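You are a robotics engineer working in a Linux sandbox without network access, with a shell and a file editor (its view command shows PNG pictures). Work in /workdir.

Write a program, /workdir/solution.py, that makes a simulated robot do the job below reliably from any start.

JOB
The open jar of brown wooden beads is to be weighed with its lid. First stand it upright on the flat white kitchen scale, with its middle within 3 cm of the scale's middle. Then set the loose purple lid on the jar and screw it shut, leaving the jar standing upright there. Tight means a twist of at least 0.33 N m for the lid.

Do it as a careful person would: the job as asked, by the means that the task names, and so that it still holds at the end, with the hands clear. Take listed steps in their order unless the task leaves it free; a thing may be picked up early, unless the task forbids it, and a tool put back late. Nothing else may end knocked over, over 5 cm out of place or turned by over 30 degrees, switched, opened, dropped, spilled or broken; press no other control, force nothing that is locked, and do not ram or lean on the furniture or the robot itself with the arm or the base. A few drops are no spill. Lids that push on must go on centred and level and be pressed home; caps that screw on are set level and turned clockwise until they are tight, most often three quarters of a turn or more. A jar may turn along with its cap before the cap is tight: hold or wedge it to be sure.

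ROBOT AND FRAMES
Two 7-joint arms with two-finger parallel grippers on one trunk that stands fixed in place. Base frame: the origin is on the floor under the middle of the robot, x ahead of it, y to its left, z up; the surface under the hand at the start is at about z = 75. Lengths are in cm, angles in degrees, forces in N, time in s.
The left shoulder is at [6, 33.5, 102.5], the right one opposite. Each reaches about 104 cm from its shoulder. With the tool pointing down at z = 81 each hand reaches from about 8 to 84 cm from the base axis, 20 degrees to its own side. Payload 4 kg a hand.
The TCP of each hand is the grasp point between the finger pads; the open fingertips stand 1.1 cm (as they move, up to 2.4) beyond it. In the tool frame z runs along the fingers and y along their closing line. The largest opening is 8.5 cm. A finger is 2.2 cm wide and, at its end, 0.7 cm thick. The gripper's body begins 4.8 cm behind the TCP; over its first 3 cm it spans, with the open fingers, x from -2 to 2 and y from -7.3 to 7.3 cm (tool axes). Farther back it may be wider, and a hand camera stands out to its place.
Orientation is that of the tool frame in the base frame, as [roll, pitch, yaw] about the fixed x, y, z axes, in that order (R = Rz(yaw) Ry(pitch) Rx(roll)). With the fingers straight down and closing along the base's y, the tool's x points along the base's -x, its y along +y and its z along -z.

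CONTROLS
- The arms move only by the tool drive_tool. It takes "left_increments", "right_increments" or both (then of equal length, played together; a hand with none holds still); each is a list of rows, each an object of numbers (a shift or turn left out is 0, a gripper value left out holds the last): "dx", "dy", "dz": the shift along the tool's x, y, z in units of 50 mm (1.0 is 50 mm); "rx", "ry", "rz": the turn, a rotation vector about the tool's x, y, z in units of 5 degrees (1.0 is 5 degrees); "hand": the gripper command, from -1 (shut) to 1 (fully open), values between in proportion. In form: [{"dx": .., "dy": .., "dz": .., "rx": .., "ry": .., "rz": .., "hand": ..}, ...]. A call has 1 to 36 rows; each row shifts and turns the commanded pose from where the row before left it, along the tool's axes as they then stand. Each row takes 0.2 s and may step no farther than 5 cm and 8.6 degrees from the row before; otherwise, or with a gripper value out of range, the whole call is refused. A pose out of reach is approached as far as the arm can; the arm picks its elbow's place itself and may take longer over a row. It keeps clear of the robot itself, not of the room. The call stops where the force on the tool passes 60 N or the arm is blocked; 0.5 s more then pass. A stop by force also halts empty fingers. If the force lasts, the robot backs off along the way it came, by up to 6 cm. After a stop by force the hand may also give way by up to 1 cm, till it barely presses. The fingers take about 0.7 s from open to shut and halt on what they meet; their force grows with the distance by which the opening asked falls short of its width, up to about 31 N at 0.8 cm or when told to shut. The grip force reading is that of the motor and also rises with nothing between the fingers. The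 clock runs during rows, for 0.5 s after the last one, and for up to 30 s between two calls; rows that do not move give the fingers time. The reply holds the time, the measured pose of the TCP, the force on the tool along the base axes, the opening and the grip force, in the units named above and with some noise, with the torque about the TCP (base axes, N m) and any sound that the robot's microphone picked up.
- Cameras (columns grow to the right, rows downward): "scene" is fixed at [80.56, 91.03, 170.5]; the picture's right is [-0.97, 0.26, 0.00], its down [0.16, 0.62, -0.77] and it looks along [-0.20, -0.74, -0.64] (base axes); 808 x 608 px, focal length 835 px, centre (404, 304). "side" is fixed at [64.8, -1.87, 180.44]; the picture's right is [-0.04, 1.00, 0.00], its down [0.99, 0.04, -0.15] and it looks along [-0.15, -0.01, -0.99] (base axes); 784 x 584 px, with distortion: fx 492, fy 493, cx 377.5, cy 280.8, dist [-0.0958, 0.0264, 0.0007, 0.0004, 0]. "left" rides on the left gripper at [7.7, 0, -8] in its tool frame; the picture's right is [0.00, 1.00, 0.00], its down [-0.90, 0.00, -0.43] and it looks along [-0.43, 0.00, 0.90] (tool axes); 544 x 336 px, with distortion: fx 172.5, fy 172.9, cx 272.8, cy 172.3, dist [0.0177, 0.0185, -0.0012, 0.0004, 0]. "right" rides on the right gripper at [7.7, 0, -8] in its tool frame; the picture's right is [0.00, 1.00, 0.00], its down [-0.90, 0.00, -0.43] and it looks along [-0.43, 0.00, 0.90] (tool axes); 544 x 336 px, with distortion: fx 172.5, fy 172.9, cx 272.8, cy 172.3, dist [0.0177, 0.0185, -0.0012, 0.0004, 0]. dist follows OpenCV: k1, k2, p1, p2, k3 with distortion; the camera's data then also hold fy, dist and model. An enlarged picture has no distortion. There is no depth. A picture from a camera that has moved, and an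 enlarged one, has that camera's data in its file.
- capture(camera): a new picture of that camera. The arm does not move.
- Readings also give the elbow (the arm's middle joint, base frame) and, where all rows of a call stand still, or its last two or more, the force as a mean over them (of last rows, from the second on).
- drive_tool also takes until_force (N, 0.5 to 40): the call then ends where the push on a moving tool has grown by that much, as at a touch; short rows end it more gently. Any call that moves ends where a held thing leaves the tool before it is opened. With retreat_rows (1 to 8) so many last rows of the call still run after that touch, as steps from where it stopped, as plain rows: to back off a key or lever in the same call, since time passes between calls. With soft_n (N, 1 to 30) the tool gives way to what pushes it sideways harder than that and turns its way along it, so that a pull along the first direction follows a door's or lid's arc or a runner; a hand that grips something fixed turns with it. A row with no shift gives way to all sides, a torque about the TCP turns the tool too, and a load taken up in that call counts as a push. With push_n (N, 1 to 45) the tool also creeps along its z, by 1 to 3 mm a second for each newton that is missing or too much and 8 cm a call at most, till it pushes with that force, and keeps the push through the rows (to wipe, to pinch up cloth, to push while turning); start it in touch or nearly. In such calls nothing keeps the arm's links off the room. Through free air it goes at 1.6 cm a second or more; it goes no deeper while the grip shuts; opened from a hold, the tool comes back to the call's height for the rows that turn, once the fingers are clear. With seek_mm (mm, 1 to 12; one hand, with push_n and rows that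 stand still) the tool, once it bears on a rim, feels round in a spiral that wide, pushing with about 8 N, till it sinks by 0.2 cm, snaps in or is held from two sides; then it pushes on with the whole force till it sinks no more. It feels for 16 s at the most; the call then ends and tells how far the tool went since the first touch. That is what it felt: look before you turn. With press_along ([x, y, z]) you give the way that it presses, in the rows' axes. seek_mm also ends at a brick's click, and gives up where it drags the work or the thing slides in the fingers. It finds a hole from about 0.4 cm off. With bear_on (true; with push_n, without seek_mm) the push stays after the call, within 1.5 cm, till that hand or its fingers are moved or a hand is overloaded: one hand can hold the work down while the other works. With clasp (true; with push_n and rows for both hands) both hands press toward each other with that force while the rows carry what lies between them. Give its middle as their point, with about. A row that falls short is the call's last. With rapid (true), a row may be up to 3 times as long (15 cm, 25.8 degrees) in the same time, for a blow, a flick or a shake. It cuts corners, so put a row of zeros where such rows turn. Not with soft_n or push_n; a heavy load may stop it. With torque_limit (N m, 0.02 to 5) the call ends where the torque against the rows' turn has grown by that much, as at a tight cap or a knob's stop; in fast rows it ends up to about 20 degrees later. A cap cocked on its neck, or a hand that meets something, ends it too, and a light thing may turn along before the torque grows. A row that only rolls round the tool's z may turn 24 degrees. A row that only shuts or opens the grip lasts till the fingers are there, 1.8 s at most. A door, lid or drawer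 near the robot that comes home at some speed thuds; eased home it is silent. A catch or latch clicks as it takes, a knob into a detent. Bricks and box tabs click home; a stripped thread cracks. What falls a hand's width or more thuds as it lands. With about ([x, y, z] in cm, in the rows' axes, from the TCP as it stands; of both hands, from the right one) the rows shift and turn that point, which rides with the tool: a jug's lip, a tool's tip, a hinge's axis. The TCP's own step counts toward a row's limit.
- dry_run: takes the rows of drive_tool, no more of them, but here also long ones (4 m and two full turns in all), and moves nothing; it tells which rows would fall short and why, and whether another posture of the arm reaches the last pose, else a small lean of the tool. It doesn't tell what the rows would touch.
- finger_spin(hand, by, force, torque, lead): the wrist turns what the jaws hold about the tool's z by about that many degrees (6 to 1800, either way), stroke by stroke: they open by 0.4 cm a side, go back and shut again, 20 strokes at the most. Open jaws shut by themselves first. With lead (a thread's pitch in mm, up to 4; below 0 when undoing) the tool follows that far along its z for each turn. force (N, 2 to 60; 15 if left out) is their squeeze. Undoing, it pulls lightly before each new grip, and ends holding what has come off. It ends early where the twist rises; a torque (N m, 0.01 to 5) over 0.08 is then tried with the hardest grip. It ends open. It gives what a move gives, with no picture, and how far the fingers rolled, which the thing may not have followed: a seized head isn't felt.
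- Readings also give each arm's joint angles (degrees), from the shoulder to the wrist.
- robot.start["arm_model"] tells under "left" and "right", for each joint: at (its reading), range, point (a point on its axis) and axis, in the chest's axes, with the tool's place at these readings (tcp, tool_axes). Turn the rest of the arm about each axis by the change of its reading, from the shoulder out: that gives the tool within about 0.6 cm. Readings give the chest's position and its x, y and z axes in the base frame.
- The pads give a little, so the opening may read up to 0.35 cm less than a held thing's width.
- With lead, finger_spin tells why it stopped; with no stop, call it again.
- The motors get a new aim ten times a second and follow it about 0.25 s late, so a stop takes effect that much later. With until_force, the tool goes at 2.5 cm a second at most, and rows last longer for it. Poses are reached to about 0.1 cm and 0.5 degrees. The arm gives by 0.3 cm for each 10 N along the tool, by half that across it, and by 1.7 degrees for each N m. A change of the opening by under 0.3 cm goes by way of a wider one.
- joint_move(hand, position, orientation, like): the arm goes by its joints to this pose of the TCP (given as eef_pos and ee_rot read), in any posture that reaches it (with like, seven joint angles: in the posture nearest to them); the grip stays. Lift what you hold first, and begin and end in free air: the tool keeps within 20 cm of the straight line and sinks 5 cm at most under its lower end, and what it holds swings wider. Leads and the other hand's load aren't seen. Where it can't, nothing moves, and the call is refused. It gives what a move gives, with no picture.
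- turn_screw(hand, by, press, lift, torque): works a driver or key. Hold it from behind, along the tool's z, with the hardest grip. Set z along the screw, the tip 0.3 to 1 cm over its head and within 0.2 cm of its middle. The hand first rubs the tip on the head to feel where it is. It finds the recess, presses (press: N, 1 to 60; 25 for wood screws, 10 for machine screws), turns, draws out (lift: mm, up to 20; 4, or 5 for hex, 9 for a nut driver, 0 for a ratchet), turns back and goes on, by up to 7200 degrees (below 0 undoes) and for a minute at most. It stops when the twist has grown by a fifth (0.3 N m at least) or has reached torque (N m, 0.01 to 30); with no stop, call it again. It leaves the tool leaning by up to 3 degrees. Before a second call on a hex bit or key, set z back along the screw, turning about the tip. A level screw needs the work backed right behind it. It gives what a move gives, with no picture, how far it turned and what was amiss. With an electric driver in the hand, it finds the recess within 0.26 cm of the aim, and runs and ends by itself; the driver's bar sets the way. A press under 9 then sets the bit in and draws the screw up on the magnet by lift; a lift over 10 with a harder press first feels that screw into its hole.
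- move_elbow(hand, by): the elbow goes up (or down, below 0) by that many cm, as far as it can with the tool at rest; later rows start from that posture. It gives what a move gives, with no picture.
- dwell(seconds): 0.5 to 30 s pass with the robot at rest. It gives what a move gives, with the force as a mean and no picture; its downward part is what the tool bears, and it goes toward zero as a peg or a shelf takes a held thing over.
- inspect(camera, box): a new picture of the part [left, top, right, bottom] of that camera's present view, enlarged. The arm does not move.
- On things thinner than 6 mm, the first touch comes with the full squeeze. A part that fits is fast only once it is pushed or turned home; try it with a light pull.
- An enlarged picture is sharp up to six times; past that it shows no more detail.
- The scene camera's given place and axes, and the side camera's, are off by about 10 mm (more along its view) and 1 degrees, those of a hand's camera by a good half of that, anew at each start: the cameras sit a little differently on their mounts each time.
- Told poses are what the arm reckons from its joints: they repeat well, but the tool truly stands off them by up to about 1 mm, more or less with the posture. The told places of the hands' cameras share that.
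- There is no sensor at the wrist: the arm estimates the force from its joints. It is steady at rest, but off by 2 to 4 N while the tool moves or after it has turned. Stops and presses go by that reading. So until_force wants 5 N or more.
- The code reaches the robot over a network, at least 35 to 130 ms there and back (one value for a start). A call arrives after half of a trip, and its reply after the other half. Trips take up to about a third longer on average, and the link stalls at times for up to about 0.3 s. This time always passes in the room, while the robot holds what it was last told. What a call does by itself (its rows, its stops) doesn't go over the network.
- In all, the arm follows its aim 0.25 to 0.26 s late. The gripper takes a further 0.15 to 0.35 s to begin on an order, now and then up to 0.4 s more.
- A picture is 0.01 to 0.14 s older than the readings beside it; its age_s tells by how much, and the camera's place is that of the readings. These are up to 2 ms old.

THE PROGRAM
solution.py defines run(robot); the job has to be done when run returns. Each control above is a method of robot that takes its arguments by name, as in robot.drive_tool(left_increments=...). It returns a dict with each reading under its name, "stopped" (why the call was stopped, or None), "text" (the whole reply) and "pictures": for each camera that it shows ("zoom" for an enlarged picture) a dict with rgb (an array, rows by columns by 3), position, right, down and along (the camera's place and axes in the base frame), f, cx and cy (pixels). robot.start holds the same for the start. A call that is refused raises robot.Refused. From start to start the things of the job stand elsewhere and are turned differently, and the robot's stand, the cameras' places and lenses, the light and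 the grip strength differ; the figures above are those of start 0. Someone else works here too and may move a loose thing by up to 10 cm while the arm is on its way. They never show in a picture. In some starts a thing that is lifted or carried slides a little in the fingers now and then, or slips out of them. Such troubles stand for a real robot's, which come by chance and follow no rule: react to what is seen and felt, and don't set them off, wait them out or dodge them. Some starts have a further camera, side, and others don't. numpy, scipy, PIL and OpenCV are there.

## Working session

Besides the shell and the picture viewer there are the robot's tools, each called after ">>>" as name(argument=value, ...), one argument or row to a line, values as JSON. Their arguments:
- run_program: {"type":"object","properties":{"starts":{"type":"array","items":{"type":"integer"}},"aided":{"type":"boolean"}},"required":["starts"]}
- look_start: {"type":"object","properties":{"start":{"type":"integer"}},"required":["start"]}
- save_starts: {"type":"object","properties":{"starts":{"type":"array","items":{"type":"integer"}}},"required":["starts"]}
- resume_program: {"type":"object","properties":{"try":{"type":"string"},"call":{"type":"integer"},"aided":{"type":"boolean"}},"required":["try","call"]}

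Start 0 reads:
clock: 0.0
left_eef_pos: [44.14, 12.81, 104.52]
left_ee_rot: [-180.0, 0.0, 180.0]
left_contact_force: [0.0, 0.0, 0.0]
left_ft_torque: [0.0, 0.0, 0.0]
left_gripper_width: 8.53
left_grasp_force: 0.0
left_joint angles: [2.0, 21.4, -37.4, 84.8, 13.1, 78.2, 139.9]
left_elbow: [21.02, 33.11, 141.8]
right_eef_pos: [43.21, -15.7, 105.39]
right_ee_rot: [180.0, 0.0, 180.0]
right_contact_force: [0.0, 0.0, 0.0]
right_ft_torque: [0.0, 0.0, 0.0]
right_gripper_width: 8.53
right_grasp_force: 0.1
right_joint angles: [-6.4, 19.2, -43.3, 87.4, 13.3, 78.6, 142.1]
right_elbow: [19.29, -35.19, 142.41]
chest position: [-0.0, 0.0, 102.49]
chest axes: [[1.0, 0.0, 0.0], [0.0, 1.0, 0.0], [0.0, 0.0, 1.0]]
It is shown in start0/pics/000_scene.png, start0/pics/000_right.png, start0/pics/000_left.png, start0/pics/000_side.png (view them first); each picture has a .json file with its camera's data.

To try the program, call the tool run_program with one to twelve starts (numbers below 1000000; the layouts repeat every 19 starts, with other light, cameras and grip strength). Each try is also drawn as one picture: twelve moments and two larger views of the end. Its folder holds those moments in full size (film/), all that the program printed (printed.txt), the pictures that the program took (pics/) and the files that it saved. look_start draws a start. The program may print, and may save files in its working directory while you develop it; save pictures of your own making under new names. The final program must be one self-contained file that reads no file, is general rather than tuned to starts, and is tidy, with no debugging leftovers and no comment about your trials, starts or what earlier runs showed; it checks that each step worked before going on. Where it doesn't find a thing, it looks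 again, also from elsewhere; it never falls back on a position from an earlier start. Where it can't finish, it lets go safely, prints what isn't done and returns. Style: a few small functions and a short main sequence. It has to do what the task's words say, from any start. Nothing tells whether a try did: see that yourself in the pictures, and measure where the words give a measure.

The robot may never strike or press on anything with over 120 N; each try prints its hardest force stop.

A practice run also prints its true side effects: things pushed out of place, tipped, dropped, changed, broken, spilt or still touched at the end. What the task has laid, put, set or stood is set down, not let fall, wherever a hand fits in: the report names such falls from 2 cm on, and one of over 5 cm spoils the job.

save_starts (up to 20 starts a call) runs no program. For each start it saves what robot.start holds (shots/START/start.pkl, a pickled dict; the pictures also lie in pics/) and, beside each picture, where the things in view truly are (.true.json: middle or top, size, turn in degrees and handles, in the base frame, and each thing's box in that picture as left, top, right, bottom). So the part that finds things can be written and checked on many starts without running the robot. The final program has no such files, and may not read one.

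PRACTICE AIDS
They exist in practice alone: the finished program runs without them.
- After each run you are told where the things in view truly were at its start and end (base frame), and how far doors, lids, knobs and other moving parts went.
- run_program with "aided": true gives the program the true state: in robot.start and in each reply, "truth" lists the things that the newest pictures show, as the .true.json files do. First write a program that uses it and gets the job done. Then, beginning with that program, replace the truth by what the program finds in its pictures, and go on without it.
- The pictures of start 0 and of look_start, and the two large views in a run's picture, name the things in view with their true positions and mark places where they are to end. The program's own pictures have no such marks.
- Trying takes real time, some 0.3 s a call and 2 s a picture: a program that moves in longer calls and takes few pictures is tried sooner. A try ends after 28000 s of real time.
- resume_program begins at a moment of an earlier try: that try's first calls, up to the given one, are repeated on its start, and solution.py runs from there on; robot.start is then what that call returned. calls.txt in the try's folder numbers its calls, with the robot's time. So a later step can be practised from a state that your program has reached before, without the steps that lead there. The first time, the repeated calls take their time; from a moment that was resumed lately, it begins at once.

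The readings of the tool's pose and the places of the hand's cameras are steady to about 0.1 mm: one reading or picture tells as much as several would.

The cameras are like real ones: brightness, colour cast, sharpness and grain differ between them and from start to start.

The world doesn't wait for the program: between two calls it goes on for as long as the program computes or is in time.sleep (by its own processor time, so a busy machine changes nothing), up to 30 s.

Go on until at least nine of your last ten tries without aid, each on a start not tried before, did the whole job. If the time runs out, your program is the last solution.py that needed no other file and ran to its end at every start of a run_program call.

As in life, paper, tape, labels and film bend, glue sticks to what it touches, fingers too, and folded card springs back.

```bash
cd /workdir; ls -laR . | head -50; cat start0/pics/*.json; nproc; free -g; python3 -c "import cv2, scipy, numpy; print(cv2.__version__, scipy.__version__, numpy.__version__)"
```

```text
.:
total 16
drwxr-xr-x  4 agent agent 4096 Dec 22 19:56 .
drwxr-xr-x 22 root  root  4096 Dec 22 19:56 ..
drwxr-xr-x  2 agent agent 4096 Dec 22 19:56 pics
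drwxr-xr-x  3 agent agent 4096 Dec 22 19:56 start0

./pics:
total 8
drwxr-xr-x 2 agent agent 4096 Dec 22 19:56 .
drwxr-xr-x 4 agent agent 4096 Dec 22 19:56 ..

./start0:
total 12
drwxr-xr-x 3 agent agent 4096 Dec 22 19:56 .
drwxr-xr-x 4 agent agent 4096 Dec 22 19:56 ..
drwxr-xr-x 2 agent agent 4096 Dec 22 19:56 pics

./start0/pics:
total 1952
drwxr-xr-x 2 agent agent   4096 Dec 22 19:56 .
drwxr-xr-x 3 agent agent   4096 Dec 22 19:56 ..
-rw-r--r-- 1 agent agent    273 Jan  1  1970 000_left.json
-rw-r--r-- 1 agent agent 238160 Jan  1  1970 000_left.png
-rw-r--r-- 1 agent agent    271 Jan  1  1970 000_right.json
-rw-r--r-- 1 agent agent 261312 Jan  1  1970 000_right.png
-rw-r--r-- 1 agent agent    195 Jan  1  1970 000_scene.json
-rw-r--r-- 1 agent agent 845781 Jan  1  1970 000_scene.png
-rw-r--r-- 1 agent agent    271 Jan  1  1970 000_side.json
-rw-r--r-- 1 agent agent 620611 Jan  1  1970 000_side.png
{"position": [36.44, 12.87, 112.44], "right": [0.0006, 1.0, -0.0006], "down": [0.9033, -0.0003, 0.4291], "along": [0.4291, -0.0009, -0.9033], "f": 172.5, "cx": 272.8, "cy": 172.3, "fy": 172.9, "dist": [0.0177, 0.0185, -0.0012, 0.0004, 0], "model": "radial", "age_s": 0.034}{"position": [35.54, -15.67, 113.42], "right": [-0.0001, 1.0, -0.0006], "down": [0.903, 0.0004, 0.4294], "along": [0.4294, -0.0005, -0.903], "f": 172.5, "cx": 272.8, "cy": 172.3, "fy": 172.9, "dist": [0.0177, 0.0185, -0.0012, 0.0004, 0], "model": "radial", "age_s": 0.05}{"position": [80.56, 91.03, 170.5], "right": [-0.9668, 0.2554, 0.0], "down": [0.1643, 0.6219, -0.7656], "along": [-0.1955, -0.7403, -0.6433], "f": 835.2, "cx": 404.0, "cy": 304.0, "age_s": 0.051}{"position": [64.8, -1.87, 180.44], "right": [-0.0389, 0.9992, 0.0], "down": [0.988, 0.0384, -0.1498], "along": [-0.1497, -0.0058, -0.9887], "f": 492.0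, "cx": 377.5, "cy": 280.8, "fy": 493.0, "dist": [-0.0958, 0.0264, 0.0007, 0.0004, 0], "model": "radial", "age_s": 0.05}2
               total        used        free      shared  buff/cache   available
Mem:               3           0           3           0           0           3
Swap:              0           0           0
4.12.0 1.16.1 2.3.5
```

View /workdir/start0/pics/000_scene.png

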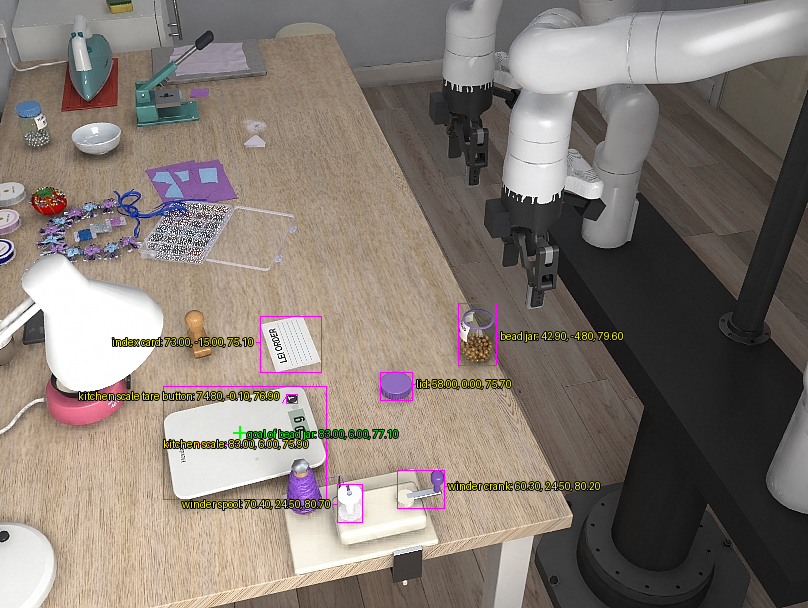

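View /workdir/start0/pics/000_side.png

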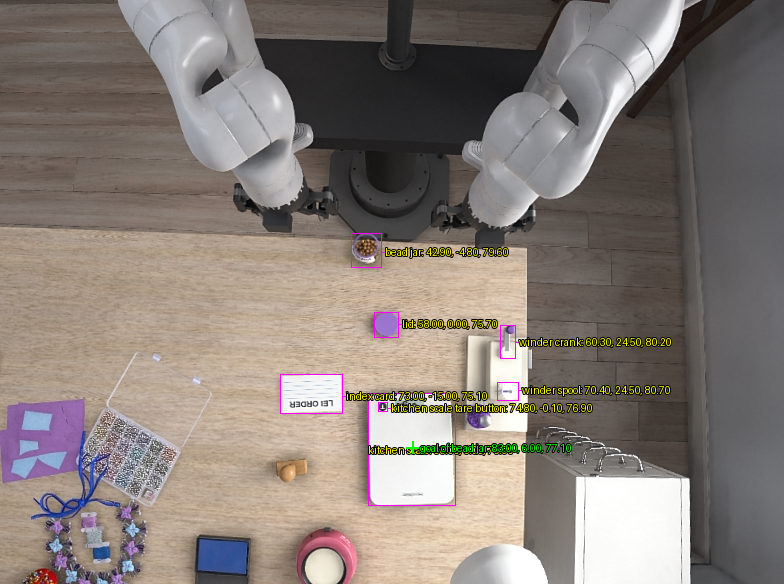

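View /workdir/start0/pics/000_left.png

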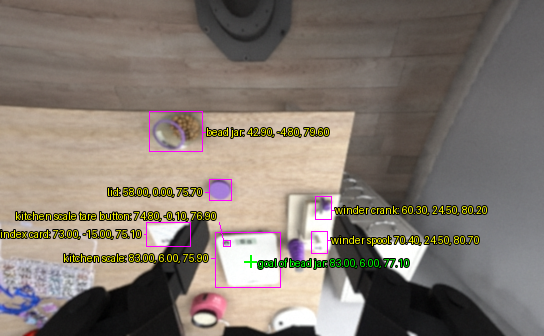

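View /workdir/start0/pics/000_right.png

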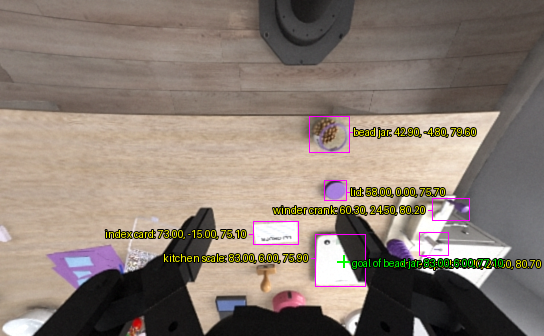

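>>> save_starts(
  starts=[0,1,2,3,4,5,6,7,8,9,10,11,12,13,14,15,16,17,18],
)

```text
shots/0: start.pkl, pics/000_scene.true.json, pics/000_right.true.json, pics/000_left.true.json, pics/000_side.true.json
shots/1: start.pkl, pics/000_scene.true.json, pics/000_right.true.json, pics/000_left.true.json, pics/000_side.true.json
shots/2: start.pkl, pics/000_scene.true.json, pics/000_right.true.json, pics/000_left.true.json, pics/000_side.true.json
shots/3: start.pkl, pics/000_scene.true.json, pics/000_right.true.json, pics/000_left.true.json, pics/000_side.true.json
shots/4: start.pkl, pics/000_scene.true.json, pics/000_right.true.json, pics/000_left.true.json, pics/000_side.true.json
shots/5: start.pkl, pics/000_scene.true.json, pics/000_right.true.json, pics/000_left.true.json, pics/000_side.true.json
shots/6: start.pkl, pics/000_scene.true.json, pics/000_right.true.json, pics/000_left.true.json, pics/000_side.true.json
shots/7: start.pkl, pics/000_scene.true.json, pics/000_right.true.json, pics/000_left.true.json, pics/000_side.true.json
shots/8: start.pkl, pics/000_scene.true.json, pics/000_right.true.json, pics/000_left.true.json, pics/000_side.true.json
shots/9: start.pkl, pics/000_scene.true.json, pics/000_right.true.json, pics/000_left.true.json, pics/000_side.true.json
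shots/10: start.pkl, pics/000_scene.true.json, pics/000_right.true.json, pics/000_left.true.json, pics/000_side.true.json
shots/11: start.pkl, pics/000_scene.true.json, pics/000_right.true.json, pics/000_left.true.json, pics/000_side.true.json
shots/12: start.pkl, pics/000_scene.true.json, pics/000_right.true.json, pics/000_left.true.json, pics/000_side.true.json
shots/13: start.pkl, pics/000_scene.true.json, pics/000_right.true.json, pics/000_left.true.json, pics/000_side.true.json
shots/14: start.pkl, pics/000_scene.true.json, pics/000_right.true.json, pics/000_left.true.json, pics/000_side.true.json
shots/15: start.pkl, pics/000_scene.true.json, pics/000_right.true.json, pics/000_left.true.json, pics/000_side.true.json
shots/16: start.pkl, pics/000_scene.true.json, pics/000_right.true.json, pics/000_left.true.json, pics/000_side.true.json
shots/17: start.pkl, pics/000_scene.true.json, pics/000_right.true.json, pics/000_left.true.json, pics/000_side.true.json
shots/18: start.pkl, pics/000_scene.true.json, pics/000_right.true.json, pics/000_left.true.json, pics/000_side.true.json
```

```bash
cd /workdir; ls shots/0/pics; cat shots/0/pics/000_scene.true.json; echo; python3 -c "
import pickle
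s=pickle.load(open('shots/0/start.pkl','rb'))
for k,v in s.items():
    if k=='pictures':
        for c,p in v.items(): print(c,{a:(b if a!='rgb' else b.shape) for a,b in p.items()})
    else: print(repr(k),':',v)
"
```

```text
000_left.json
000_left.png
000_left.true.json
000_right.json
000_right.png
000_right.true.json
000_scene.json
000_scene.png
000_scene.true.json
000_side.json
000_side.png
000_side.true.json
{"time_s": 0.0, "things": [{"name": "bead jar", "centre": [42.9, -4.8, 79.6], "size": [6.0, 6.0, 9.3], "yaw": 62.0, "tilt": 0, "foot_top_z": [75.0, 84.3], "box": [458, 303, 496, 365]}, {"name": "kitchen scale", "centre": [83.0, 6.0, 75.9], "size": [17.0, 22.0, 1.8], "yaw": -86.0, "tilt": 0, "foot_top_z": [75.0, 76.8], "box": [163, 386, 326, 499]}, {"name": "winder crank", "centre": [60.3, 24.5, 80.2], "handles": [[58.4, 24.5, 82.3]], "moves": "turns", "axis": [0.0, 0.0, 1.0], "pivot": [62.8, 24.5, 79.0], "now": 0.0, "shut_open": [0.0, 360.0], "box": [397, 470, 444, 508]}, {"name": "lid", "centre": [58.0, 0.0, 75.7], "size": [5.1, 5.1, 1.5], "yaw": -90.0, "tilt": 0, "foot_top_z": [75.0, 76.5], "box": [380, 372, 412, 400]}, {"name": "winder spool", "centre": [70.4, 24.5, 80.7], "moves": "turns", "axis": [0.0, 0.0, 1.0], "pivot": [70.4, 24.5, 79.0], "now": 0.0, "shut_open": [0.0, 360.0], "box": [337, 484, 362, 522]}, {"name": "index card", "centre": [73.0, -15.0, 75.1], "size": [12.7, 7.6, 0.2], "yaw": -85.0, "tilt": 0, "foot_top_z": [75.0, 75.2], "box": [260, 316, 321, 372]}, {"name": "kitchen scale tare button", "centre": [74.8, -0.1, 76.9], "handles": [[74.8, -0.1, 77.1]], "moves": "slides", "axis": [0.0, 0.0, -1.0], "now": -0.0, "shut_open": [0.0, 0.2], "box": [286, 394, 297, 403]}]}
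'stopped' : None
'text' : clock: 0.0
left_eef_pos: [44.14, 12.81, 104.52]
left_ee_rot: [-180.0, 0.0, 180.0]
left_contact_force: [0.0, 0.0, 0.0]
left_ft_torque: [0.0, 0.0, 0.0]
left_gripper_width: 8.53
left_grasp_force: 0.0
left_joint angles: [2.0, 21.4, -37.4, 84.8, 13.1, 78.2, 139.9]
left_elbow: [21.02, 33.11, 141.8]
right_eef_pos: [43.21, -15.7, 105.39]
right_ee_rot: [180.0, 0.0, 180.0]
right_contact_force: [0.0, 0.0, 0.0]
right_ft_torque: [0.0, 0.0, 0.0]
right_gripper_width: 8.53
right_grasp_force: 0.1
right_joint angles: [-6.4, 19.2, -43.3, 87.4, 13.3, 78.6, 142.1]
right_elbow: [19.29, -35.19, 142.41]
chest position: [-0.0, 0.0, 102.49]
chest axes: [[1.0, 0.0, 0.0], [0.0, 1.0, 0.0], [0.0, 0.0, 1.0]]
'clock' : 0.0
'left_eef_pos' : [44.14, 12.81, 104.52]
'left_ee_rot' : [-180.0, 0.0, 180.0]
'left_contact_force' : [0.0, 0.0, 0.0]
'left_ft_torque' : [0.0, 0.0, 0.0]
'left_gripper_width' : 8.53
'left_grasp_force' : 0.0
'left_joint angles' : [2.0, 21.4, -37.4, 84.8, 13.1, 78.2, 139.9]
'left_elbow' : [21.02, 33.11, 141.8]
'right_eef_pos' : [43.21, -15.7, 105.39]
'right_ee_rot' : [180.0, 0.0, 180.0]
'right_contact_force' : [0.0, 0.0, 0.0]
'right_ft_torque' : [0.0, 0.0, 0.0]
'right_gripper_width' : 8.53
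'right_grasp_force' : 0.1
'right_joint angles' : [-6.4, 19.2, -43.3, 87.4, 13.3, 78.6, 142.1]
'right_elbow' : [19.29, -35.19, 142.41]
'chest position' : [-0.0, 0.0, 102.49]
'chest axes' : [[1.0, 0.0, 0.0], [0.0, 1.0, 0.0], [0.0, 0.0, 1.0]]
scene {'position': array([ 80.56,  91.03, 170.5 ]), 'right': array([-0.9668,  0.2554,  0.    ]), 'down': array([ 0.1643,  0.6219, -0.7656]), 'along': array([-0.1955, -0.7403, -0.6433]), 'f': 835.2, 'cx': 404.0, 'cy': 304.0, 'age_s': 0.051, 'rgb': (608, 808, 3)}
right {'position': array([ 35.54, -15.67, 113.42]), 'right': array([-1.e-04,  1.e+00, -6.e-04]), 'down': array([9.030e-01, 4.000e-04, 4.294e-01]), 'along': array([ 4.294e-01, -5.000e-04, -9.030e-01]), 'f': 172.5, 'cx': 272.8, 'cy': 172.3, 'fy': 172.9, 'dist': array([ 0.0177,  0.0185, -0.0012,  0.0004,  0.    ]), 'model': 'radial', 'age_s': 0.05, 'rgb': (336, 544, 3)}
left {'position': array([ 36.44,  12.87, 112.44]), 'right': array([ 6.e-04,  1.e+00, -6.e-04]), 'down': array([ 9.033e-01, -3.000e-04,  4.291e-01]), 'along': array([ 4.291e-01, -9.000e-04, -9.033e-01]), 'f': 172.5, 'cx': 272.8, 'cy': 172.3, 'fy': 172.9, 'dist': array([ 0.0177,  0.0185, -0.0012,  0.0004,  0.    ]), 'model': 'radial', 'age_s': 0.034, 'rgb': (336, 544, 3)}
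side {'position': array([ 64.8 ,  -1.87, 180.44]), 'right': array([-0.0389,  0.9992,  0.    ]), 'down': array([ 0.988 ,  0.0384, -0.1498]), 'along': array([-0.1497, -0.0058, -0.9887]), 'f': 492.0, 'cx': 377.5, 'cy': 280.8, 'fy': 493.0, 'dist': array([-0.0958,  0.0264,  0.0007,  0.0004,  0.    ]), 'model': 'radial', 'age_s': 0.05, 'rgb': (584, 784, 3)}
'arm_model' : {'left': {'at': [1.98, 21.43, -37.36, 84.84, 13.1, 78.16, 139.9], 'range': [[-175.0, 175.0], [-126.0, 126.0], [-175.0, 175.0], [2.0, 145.0], [-175.0, 175.0], [-117.0, 117.0], [-175.0, 175.0]], 'point': [[6.0, 33.0, -12.84], [6.02, 33.54, 0.0], [13.72, 33.91, 19.58], [21.03, 33.15, 39.31], [36.25, 19.51, 35.17], [44.16, 12.82, 32.99], [44.15, 12.81, 16.24]], 'axis': [[0.0, 0.0, -1.0], [0.0345, 0.9994, 0.0], [0.3651, -0.0126, 0.9309], [0.592, 0.7749, -0.2217], [0.7484, -0.6306, -0.2055], [0.6444, 0.7647, 0.0001], [-0.0001, 0.0003, -1.0]], 'slides': [False, False, False, False, False, False, False], 'tcp': [44.15, 12.81, 2.04], 'tool_axes': [[-1.0, 0.0004, 0.0001], [0.0004, 1.0, 0.0003], [-0.0001, 0.0003, -1.0]]}, 'right': {'at': [-6.38, 19.2, -43.3, 87.4, 13.3, 78.64, 142.09], 'range': [[-175.0, 175.0], [-126.0, 126.0], [-175.0, 175.0], [2.0, 145.0], [-175.0, 175.0], [-117.0, 117.0], [-175.0, 175.0]], 'point': [[6.0, -33.0, -12.84], [5.94, -33.53, 0.0], [12.74, -34.94, 19.87], [19.26, -35.2, 39.88], [35.02, -22.13, 35.93], [43.2, -15.73, 33.85], [43.2, -15.71, 17.11]], 'axis': [[0.0, 0.0, 1.0], [0.1112, 0.9938, 0.0], [-0.3268, 0.0366, -0.9444], [-0.5627, 0.7953, 0.2255], [-0.7734, -0.6028, 0.1963], [-0.6148, 0.7887, 0.0], [-0.0006, -0.0004, 1.0]], 'slides': [False, False, False, False, False, False, False], 'tcp': [43.21, -15.7, 2.9], 'tool_axes': [[-1.0, -0.0004, -0.0006], [-0.0004, 1.0, 0.0004], [0.0006, 0.0004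, -1.0]]}}
```

```bash
cd /workdir; cat > tab.py <<'E'
import pickle,json,glob,sys
for i in range(19):
    s=pickle.load(open(f'shots/{i}/start.pkl','rb'))
    T={}
    for f in glob.glob(f'shots/{i}/pics/*.true.json'):
        for t in json.load(open(f))['things']: T[t['name']]=t
    print(i, list(s['pictures']), s['left_eef_pos'], s['right_eef_pos'], s['left_ee_rot'], s['chest position'], s['pictures']['scene']['position'], s['pictures']['scene']['rgb'].shape)
    for n,t in T.items():
        print('    ',n,t['centre'],t.get('size'),t.get('yaw'),t.get('tilt'),t.get('foot_top_z'))
E
python3 tab.py
python3 -c "
from PIL import Image
for k in range(0,19,4):
    W=Image.new('RGB',(1616,1216))
    for j,i in enumerate(range(k,min(k+4,19))):
        im=Image.open(f'shots/{i}/pics/000_scene.png'); W.paste(im,((j%2)*808,(j//2)*608))
    W.save(f'pics/m_scene{k}.png')
"
```

```text
0 ['scene', 'right', 'left', 'side'] [44.14, 12.81, 104.52] [43.21, -15.7, 105.39] [-180.0, 0.0, 180.0] [-0.0, 0.0, 102.49] [ 80.56  91.03 170.5 ] (608, 808, 3)
     bead jar [42.9, -4.8, 79.6] [6.0, 6.0, 9.3] 62.0 0 [75.0, 84.3]
     kitchen scale [83.0, 6.0, 75.9] [17.0, 22.0, 1.8] -86.0 0 [75.0, 76.8]
     winder crank [60.3, 24.5, 80.2] None None None None
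     lid [58.0, 0.0, 75.7] [5.1, 5.1, 1.5] -90.0 0 [75.0, 76.5]
     winder spool [70.4, 24.5, 80.7] None None None None
     index card [73.0, -15.0, 75.1] [12.7, 7.6, 0.2] -85.0 0 [75.0, 75.2]
     kitchen scale tare button [74.8, -0.1, 76.9] None None None None
1 ['scene', 'right', 'left', 'side'] [45.13, 8.79, 107.93] [48.75, -24.18, 107.35] [180.0, 0.0, 180.0] [-0.01, -0.01, 102.48] [111.11 -50.8  136.05] (608, 808, 3)
     bead jar [60.5, -21.2, 79.6] [6.0, 6.0, 9.3] -60.0 0 [75.0, 84.3]
     kitchen scale [83.0, 16.0, 75.9] [17.0, 22.0, 1.8] -86.0 0 [75.0, 76.8]
     lid [58.0, 10.0, 75.7] [5.1, 5.1, 1.5] -90.0 0 [75.0, 76.5]
     left bead box latch [71.4, -29.2, 75.6] None None None None
     right bead box latch [67.2, -38.4, 75.6] None None None None
     winder crank [60.3, 34.5, 80.2] None None None None
     kitchen scale tare button [74.8, 9.9, 76.9] None None None None
     bead box lid [75.7, -36.7, 76.1] None None None None
     index card [73.0, -5.0, 75.1] [12.7, 7.6, 0.2] -85.0 0 [75.0, 75.2]
2 ['scene', 'right', 'left', 'side'] [45.39, 7.93, 103.11] [42.96, -33.34, 111.28] [-180.0, 0.1, -179.8] [0.0, 0.01, 102.49] [106.68   8.07 151.36] (608, 808, 3)
     bead jar [55.6, -28.4, 79.6] [6.0, 6.0, 9.3] 152.0 0 [75.0, 84.3]
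     kitchen scale [70.6, 9.4, 75.9] [17.0, 22.0, 1.8] 167.0 0 [75.0, 76.8]
     lid [53.0, 5.0, 75.7] [5.1, 5.1, 1.5] -90.0 0 [75.0, 76.5]
     winder crank [55.3, 29.5, 80.2] None None None None
     kitchen scale tare button [67.1, 19.0, 76.9] None None None None
     winder spool [65.4, 29.5, 80.7] None None None None
     index card [68.0, -10.0, 75.1] [12.7, 7.6, 0.2] -85.0 0 [75.0, 75.2]
     right bead box latch [62.2, -43.4, 75.6] None None None None
     left bead box latch [66.4, -34.2, 75.6] None None None None
3 ['scene', 'right', 'left', 'side'] [37.63, -1.41, 105.48] [47.91, -40.44, 106.73] [180.0, 0.0, 180.0] [-0.01, -0.01, 102.48] [ 99.83 -29.19 161.41] (608, 808, 3)
     bead jar [52.8, -38.4, 79.6] [6.0, 6.0, 9.3] 43.0 0 [75.0, 84.3]
     kitchen scale [73.0, 6.0, 75.9] [17.0, 22.0, 1.8] -86.0 0 [75.0, 76.8]
     lid [48.0, 0.0, 75.7] [5.1, 5.1, 1.5] -90.0 0 [75.0, 76.5]
     right bead box latch [57.3, -48.3, 75.6] None None None None
     left bead box latch [61.5, -39.2, 75.6] None None None None
     bead box lid [65.7, -46.7, 76.1] None None None None
     winder crank [50.3, 24.5, 80.2] None None None None
     kitchen scale tare button [64.8, -0.1, 76.9] None None None None
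     index card [63.0, -15.0, 75.1] [12.7, 7.6, 0.2] -85.0 0 [75.0, 75.2]
     winder spool [60.4, 24.5, 80.7] None None None None
     bead box [78.2, -52.4, 76.0] [18.4, 13.1, 2.1] -115.0 0 [75.0, 77.1]
4 ['scene', 'right', 'left', 'side'] [43.98, 13.43, 110.39] [40.27, -22.2, 109.62] [-180.0, -0.1, 179.7] [-0.01, -0.0, 102.47] [100.06  56.52 143.65] (608, 808, 3)
     bead jar [51.6, -23.0, 79.6] [6.0, 6.0, 9.3] 111.0 0 [75.0, 84.3]
     kitchen scale [83.0, 16.0, 75.9] [17.0, 22.0, 1.8] -86.0 0 [75.0, 76.8]
     lid [58.0, 10.0, 75.7] [5.1, 5.1, 1.5] -90.0 0 [75.0, 76.5]
     winder crank [60.3, 34.5, 80.2] None None None None
     winder spool [70.4, 34.5, 80.7] None None None None
5 ['scene', 'right', 'left', 'side'] [51.26, 17.97, 102.15] [49.93, -21.52, 105.21] [180.0, -0.1, 179.9] [-0.01, -0.0, 102.48] [ 76.19 -97.74 150.8 ] (608, 808, 3)
     bead jar [63.4, -4.5, 79.6] [6.0, 6.0, 9.3] -153.0 0 [75.0, 84.3]
     kitchen scale [83.0, 16.0, 75.9] [17.0, 22.0, 1.8] -86.0 0 [75.0, 76.8]
     lid [58.0, 10.0, 75.7] [5.1, 5.1, 1.5] -90.0 0 [75.0, 76.5]
     winder crank [60.3, 34.5, 80.2] None None None None
     winder spool [70.4, 34.5, 80.7] None None None None
     kitchen scale tare button [74.8, 9.9, 76.9] None None None None
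     left bead box latch [71.4, -29.2, 75.6] None None None None
     right bead box latch [67.2, -38.4, 75.6] None None None None
     index card [73.0, -5.0, 75.1] [12.7, 7.6, 0.2] -85.0 0 [75.0, 75.2]
     bead box lid [75.7, -36.7, 76.1] None None None None
6 ['scene', 'right', 'left', 'side'] [41.68, 19.44, 111.91] [47.66, -26.16, 103.73] [-179.9, 0.1, 180.0] [-0.01, 0.01, 102.47] [ 93.47  33.9  142.17] (608, 808, 3)
     bead jar [35.9, -5.5, 79.6] [6.0, 6.0, 9.3] 6.0 0 [75.0, 84.3]
     kitchen scale [63.0, 9.8, 75.9] [17.0, 22.0, 1.8] -4.0 0 [75.0, 76.8]
     left bead box latch [61.4, -34.2, 75.6] None None None None
     winder crank [50.3, 29.5, 80.2] None None None None
     right bead box latch [57.2, -43.4, 75.6] None None None None
     index card [63.0, -10.0, 75.1] [12.7, 7.6, 0.2] -85.0 0 [75.0, 75.2]
     bead box lid [65.7, -41.7, 76.1] None None None None
     winder spool [60.4, 29.5, 80.7] None None None None
     lid [48.0, 5.0, 75.7] [5.1, 5.1, 1.5] -90.0 0 [75.0, 76.5]
     rubber stamp [78.0, -13.0, 78.9] [6.2, 3.2, 7.8] -82.0 0 [75.0, 82.8]
     kitchen scale tare button [68.0, 0.9, 76.9] None None None None
7 ['scene', 'right', 'left', 'side'] [50.72, 19.5, 103.98] [43.79, -14.0, 108.74] [-179.9, 0.0, 180.0] [0.01, -0.0, 102.48] [101.74 -39.04 147.03] (608, 808, 3)
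     bead jar [50.6, -4.4, 79.6] [6.0, 6.0, 9.3] -167.0 0 [75.0, 84.3]
     kitchen scale [78.0, 11.0, 75.9] [17.0, 22.0, 1.8] -86.0 0 [75.0, 76.8]
     winder crank [55.3, 29.5, 80.2] None None None None
     winder spool [65.4, 29.5, 80.7] None None None None
     lid [53.0, 5.0, 75.7] [5.1, 5.1, 1.5] -90.0 0 [75.0, 76.5]
     kitchen scale tare button [69.8, 4.9, 76.9] None None None None
     index card [68.0, -10.0, 75.1] [12.7, 7.6, 0.2] -85.0 0 [75.0, 75.2]
     left bead box latch [66.4, -34.2, 75.6] None None None None
8 ['scene', 'right', 'left', 'side'] [45.25, 8.55, 111.06] [47.97, -38.54, 103.03] [-179.9, 0.1, -179.9] [-0.0, 0.02, 102.46] [111.65   4.29 157.17] (608, 808, 3)
     bead jar [50.4, -33.7, 79.6] [6.0, 6.0, 9.3] 4.0 0 [75.0, 84.3]
     kitchen scale [78.0, 11.0, 75.9] [17.0, 22.0, 1.8] -86.0 0 [75.0, 76.8]
     right bead box latch [62.2, -43.4, 75.6] None None None None
     left bead box latch [66.4, -34.2, 75.6] None None None None
     bead box lid [70.7, -41.7, 76.1] None None None None
     lid [53.0, 5.0, 75.7] [5.1, 5.1, 1.5] -90.0 0 [75.0, 76.5]
     winder crank [55.3, 29.5, 80.2] None None None None
     winder spool [65.4, 29.5, 80.7] None None None None
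     kitchen scale tare button [69.8, 4.9, 76.9] None None None None
     index card [68.0, -10.0, 75.1] [12.7, 7.6, 0.2] -85.0 0 [75.0, 75.2]
9 ['scene', 'right', 'left', 'side'] [42.66, 17.05, 110.92] [40.53, -21.76, 111.31] [-180.0, 0.0, 179.9] [-0.0, -0.01, 102.48] [ 77.53 -91.   168.46] (608, 808, 3)
     bead jar [42.6, -8.8, 79.6] [6.0, 6.0, 9.3] -55.0 0 [75.0, 84.3]
     kitchen scale [78.0, 11.0, 75.9] [17.0, 22.0, 1.8] -86.0 0 [75.0, 76.8]
     winder crank [55.3, 29.5, 80.2] None None None None
     lid [53.0, 5.0, 75.7] [5.1, 5.1, 1.5] -90.0 0 [75.0, 76.5]
     winder spool [65.4, 29.5, 80.7] None None None None
10 ['scene', 'right', 'left', 'side'] [44.88, 10.07, 112.59] [46.32, -28.41, 103.82] [180.0, 0.0, 179.9] [-0.01, -0.01, 102.47] [ 92.01  59.08 137.84] (608, 808, 3)
     bead jar [60.5, -20.4, 79.6] [6.0, 6.0, 9.3] 143.0 0 [75.0, 84.3]
     kitchen scale [78.0, 16.0, 75.9] [17.0, 22.0, 1.8] -86.0 0 [75.0, 76.8]
     right bead box latch [62.2, -38.4, 75.6] None None None None
     left bead box latch [66.4, -29.2, 75.6] None None None None
     lid [53.0, 10.0, 75.7] [5.1, 5.1, 1.5] -90.0 0 [75.0, 76.5]
     bead box lid [70.7, -36.7, 76.1] None None None None
     winder crank [55.3, 34.5, 80.2] None None None None
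     index card [68.0, -5.0, 75.1] [12.7, 7.6, 0.2] -85.0 0 [75.0, 75.2]
     kitchen scale tare button [69.8, 9.9, 76.9] None None None None
11 ['scene', 'right', 'left', 'side'] [53.95, 6.5, 108.94] [39.02, -24.37, 111.24] [180.0, 0.0, -180.0] [0.01, 0.0, 102.48] [ 63.89 -66.85 149.91] (608, 808, 3)
     bead jar [41.6, -28.1, 79.6] [6.0, 6.0, 9.3] -90.0 0 [75.0, 84.3]
     kitchen scale [73.0, 16.0, 75.9] [17.0, 22.0, 1.8] -86.0 0 [75.0, 76.8]
     lid [48.0, 10.0, 75.7] [5.1, 5.1, 1.5] -90.0 0 [75.0, 76.5]
     kitchen scale tare button [64.8, 9.9, 76.9] None None None None
     index card [63.0, -5.0, 75.1] [12.7, 7.6, 0.2] -85.0 0 [75.0, 75.2]
     winder crank [50.3, 34.5, 80.2] None None None None
     winder spool [60.4, 34.5, 80.7] None None None None
     rubber stamp [78.0, -8.0, 78.9] [6.2, 3.2, 7.8] -82.0 0 [75.0, 82.8]
     left bead box latch [61.4, -29.2, 75.6] None None None None
     right bead box latch [57.2, -38.4, 75.6] None None None None
12 ['scene', 'right', 'left', 'side'] [44.49, 11.64, 105.4] [40.33, -22.13, 110.4] [180.0, 0.0, -180.0] [0.0, 0.0, 102.48] [ 68.58 -52.72 159.61] (608, 808, 3)
     bead jar [33.3, -10.1, 79.6] [6.0, 6.0, 9.3] -49.0 0 [75.0, 84.3]
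     kitchen scale [73.0, 11.0, 75.9] [17.0, 22.0, 1.8] -86.0 0 [75.0, 76.8]
     lid [48.0, 5.0, 75.7] [5.1, 5.1, 1.5] -90.0 0 [75.0, 76.5]
     winder crank [50.3, 29.5, 80.2] None None None None
     winder spool [60.4, 29.5, 80.7] None None None None
     kitchen scale tare button [64.8, 4.9, 76.9] None None None None
     index card [63.0, -10.0, 75.1] [12.7, 7.6, 0.2] -85.0 0 [75.0, 75.2]
     left bead box latch [61.5, -34.2, 75.6] None None None None
     right bead box latch [57.3, -43.3, 75.6] None None None None
13 ['scene', 'right', 'left', 'side'] [45.06, 9.11, 110.87] [41.43, -19.94, 109.56] [-180.0, 0.0, -180.0] [-0.0, 0.02, 102.48] [ 81.13  64.82 138.57] (608, 808, 3)
     bead jar [39.1, -13.3, 79.6] [6.0, 6.0, 9.3] -115.0 0 [75.0, 84.3]
     kitchen scale [78.0, 6.0, 75.9] [17.0, 22.0, 1.8] -86.0 0 [75.0, 76.8]
     winder crank [55.3, 24.5, 80.2] None None None None
     lid [53.0, 0.0, 75.7] [5.1, 5.1, 1.5] -90.0 0 [75.0, 76.5]
     winder spool [65.4, 24.5, 80.7] None None None None
     kitchen scale tare button [69.8, -0.1, 76.9] None None None None
     index card [68.0, -15.0, 75.1] [12.7, 7.6, 0.2] -85.0 0 [75.0, 75.2]
14 ['scene', 'right', 'left', 'side'] [42.66, 17.05, 109.12] [50.77, -19.35, 102.21] [-179.8, -0.1, -179.8] [-0.0, -0.02, 102.5] [ 80.03 -65.92 133.18] (608, 808, 3)
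     bead jar [52.1, -7.6, 79.6] [6.0, 6.0, 9.3] -102.0 0 [75.0, 84.3]
     kitchen scale [78.0, 11.0, 75.9] [17.0, 22.0, 1.8] -86.0 0 [75.0, 76.8]
     index card [68.0, -10.0, 75.1] [12.7, 7.6, 0.2] -85.0 0 [75.0, 75.2]
     winder crank [55.3, 29.5, 80.2] None None None None
     left bead box latch [66.5, -34.2, 75.6] None None None None
     lid [53.0, 5.0, 75.7] [5.1, 5.1, 1.5] -90.0 0 [75.0, 76.5]
     right bead box latch [62.3, -43.3, 75.6] None None None None
     winder spool [65.4, 29.5, 80.7] None None None None
     bead box lid [70.7, -41.7, 76.1] None None None None
     kitchen scale tare button [69.8, 4.9, 76.9] None None None None
     rubber stamp [83.0, -13.0, 78.9] [6.2, 3.2, 7.8] -82.0 0 [75.0, 82.8]
15 ['scene', 'right', 'left', 'side'] [45.42, 7.17, 111.0] [45.34, -42.25, 107.34] [180.0, 0.0, -180.0] [0.0, -0.01, 102.47] [ 97.56 -52.45 159.49] (608, 808, 3)
     bead jar [55.2, -37.3, 79.6] [6.0, 6.0, 9.3] -118.0 0 [75.0, 84.3]
     kitchen scale [83.0, 6.0, 75.9] [17.0, 22.0, 1.8] -86.0 0 [75.0, 76.8]
     lid [58.0, 0.0, 75.7] [5.1, 5.1, 1.5] -90.0 0 [75.0, 76.5]
     winder crank [60.3, 24.5, 80.2] None None None None
     right bead box latch [67.2, -48.4, 75.6] None None None None
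     left bead box latch [71.4, -39.2, 75.6] None None None None
     winder spool [70.4, 24.5, 80.7] None None None None
     bead box lid [75.7, -46.7, 76.1] None None None None
16 ['scene', 'right', 'left', 'side'] [43.6, 14.67, 105.18] [45.67, -29.43, 103.58] [-180.0, 0.0, -180.0] [-0.0, -0.01, 102.47] [ 39.57  63.86 138.98] (608, 808, 3)
     bead jar [53.6, -18.3, 79.6] [6.0, 6.0, 9.3] -87.0 0 [75.0, 84.3]
     kitchen scale [78.0, 16.0, 75.9] [17.0, 22.0, 1.8] -86.0 0 [75.0, 76.8]
     lid [53.0, 10.0, 75.7] [5.1, 5.1, 1.5] -90.0 0 [75.0, 76.5]
     right bead box latch [62.2, -38.4, 75.6] None None None None
     winder crank [55.3, 34.5, 80.2] None None None None
     left bead box latch [66.4, -29.2, 75.6] None None None None
     bead box lid [70.7, -36.7, 76.1] None None None None
     winder spool [65.4, 34.5, 80.7] None None None None
     kitchen scale tare button [69.8, 9.9, 76.9] None None None None
     index card [68.0, -5.0, 75.1] [12.7, 7.6, 0.2] -85.0 0 [75.0, 75.2]
17 ['scene', 'right', 'left', 'side'] [51.45, 17.41, 103.37] [47.87, -25.82, 105.88] [-180.0, 0.0, -180.0] [-0.01, -0.02, 102.49] [ 57.87  60.11 148.55] (608, 808, 3)
     bead jar [56.7, -16.8, 79.6] [6.0, 6.0, 9.3] -121.0 0 [75.0, 84.3]
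     kitchen scale [78.0, 16.0, 75.9] [17.0, 22.0, 1.8] -86.0 0 [75.0, 76.8]
     lid [53.0, 10.0, 75.7] [5.1, 5.1, 1.5] -90.0 0 [75.0, 76.5]
     winder crank [55.3, 34.5, 80.2] None None None None
     winder spool [65.4, 34.5, 80.7] None None None None
     kitchen scale tare button [69.8, 9.9, 76.9] None None None None
     left bead box latch [66.4, -29.2, 75.6] None None None None
     right bead box latch [62.2, -38.4, 75.6] None None None None
     bead box lid [70.7, -36.7, 76.1] None None None None
     index card [68.0, -5.0, 75.1] [12.7, 7.6, 0.2] -85.0 0 [75.0, 75.2]
18 ['scene', 'right', 'left', 'side'] [49.98, 21.39, 105.4] [42.48, -17.67, 107.92] [180.0, -0.1, 180.0] [0.0, 0.01, 102.48] [ 30.3  -71.61 176.59] (608, 808, 3)
     bead jar [56.9, -3.9, 79.6] [6.0, 6.0, 9.3] -31.0 0 [75.0, 84.3]
     kitchen scale [83.0, 11.0, 75.9] [17.0, 22.0, 1.8] -86.0 0 [75.0, 76.8]
     winder crank [60.3, 29.5, 80.2] None None None None
     winder spool [70.4, 29.5, 80.7] None None None None
     lid [58.0, 5.0, 75.7] [5.1, 5.1, 1.5] -90.0 0 [75.0, 76.5]
     kitchen scale tare button [74.8, 4.9, 76.9] None None None None
```

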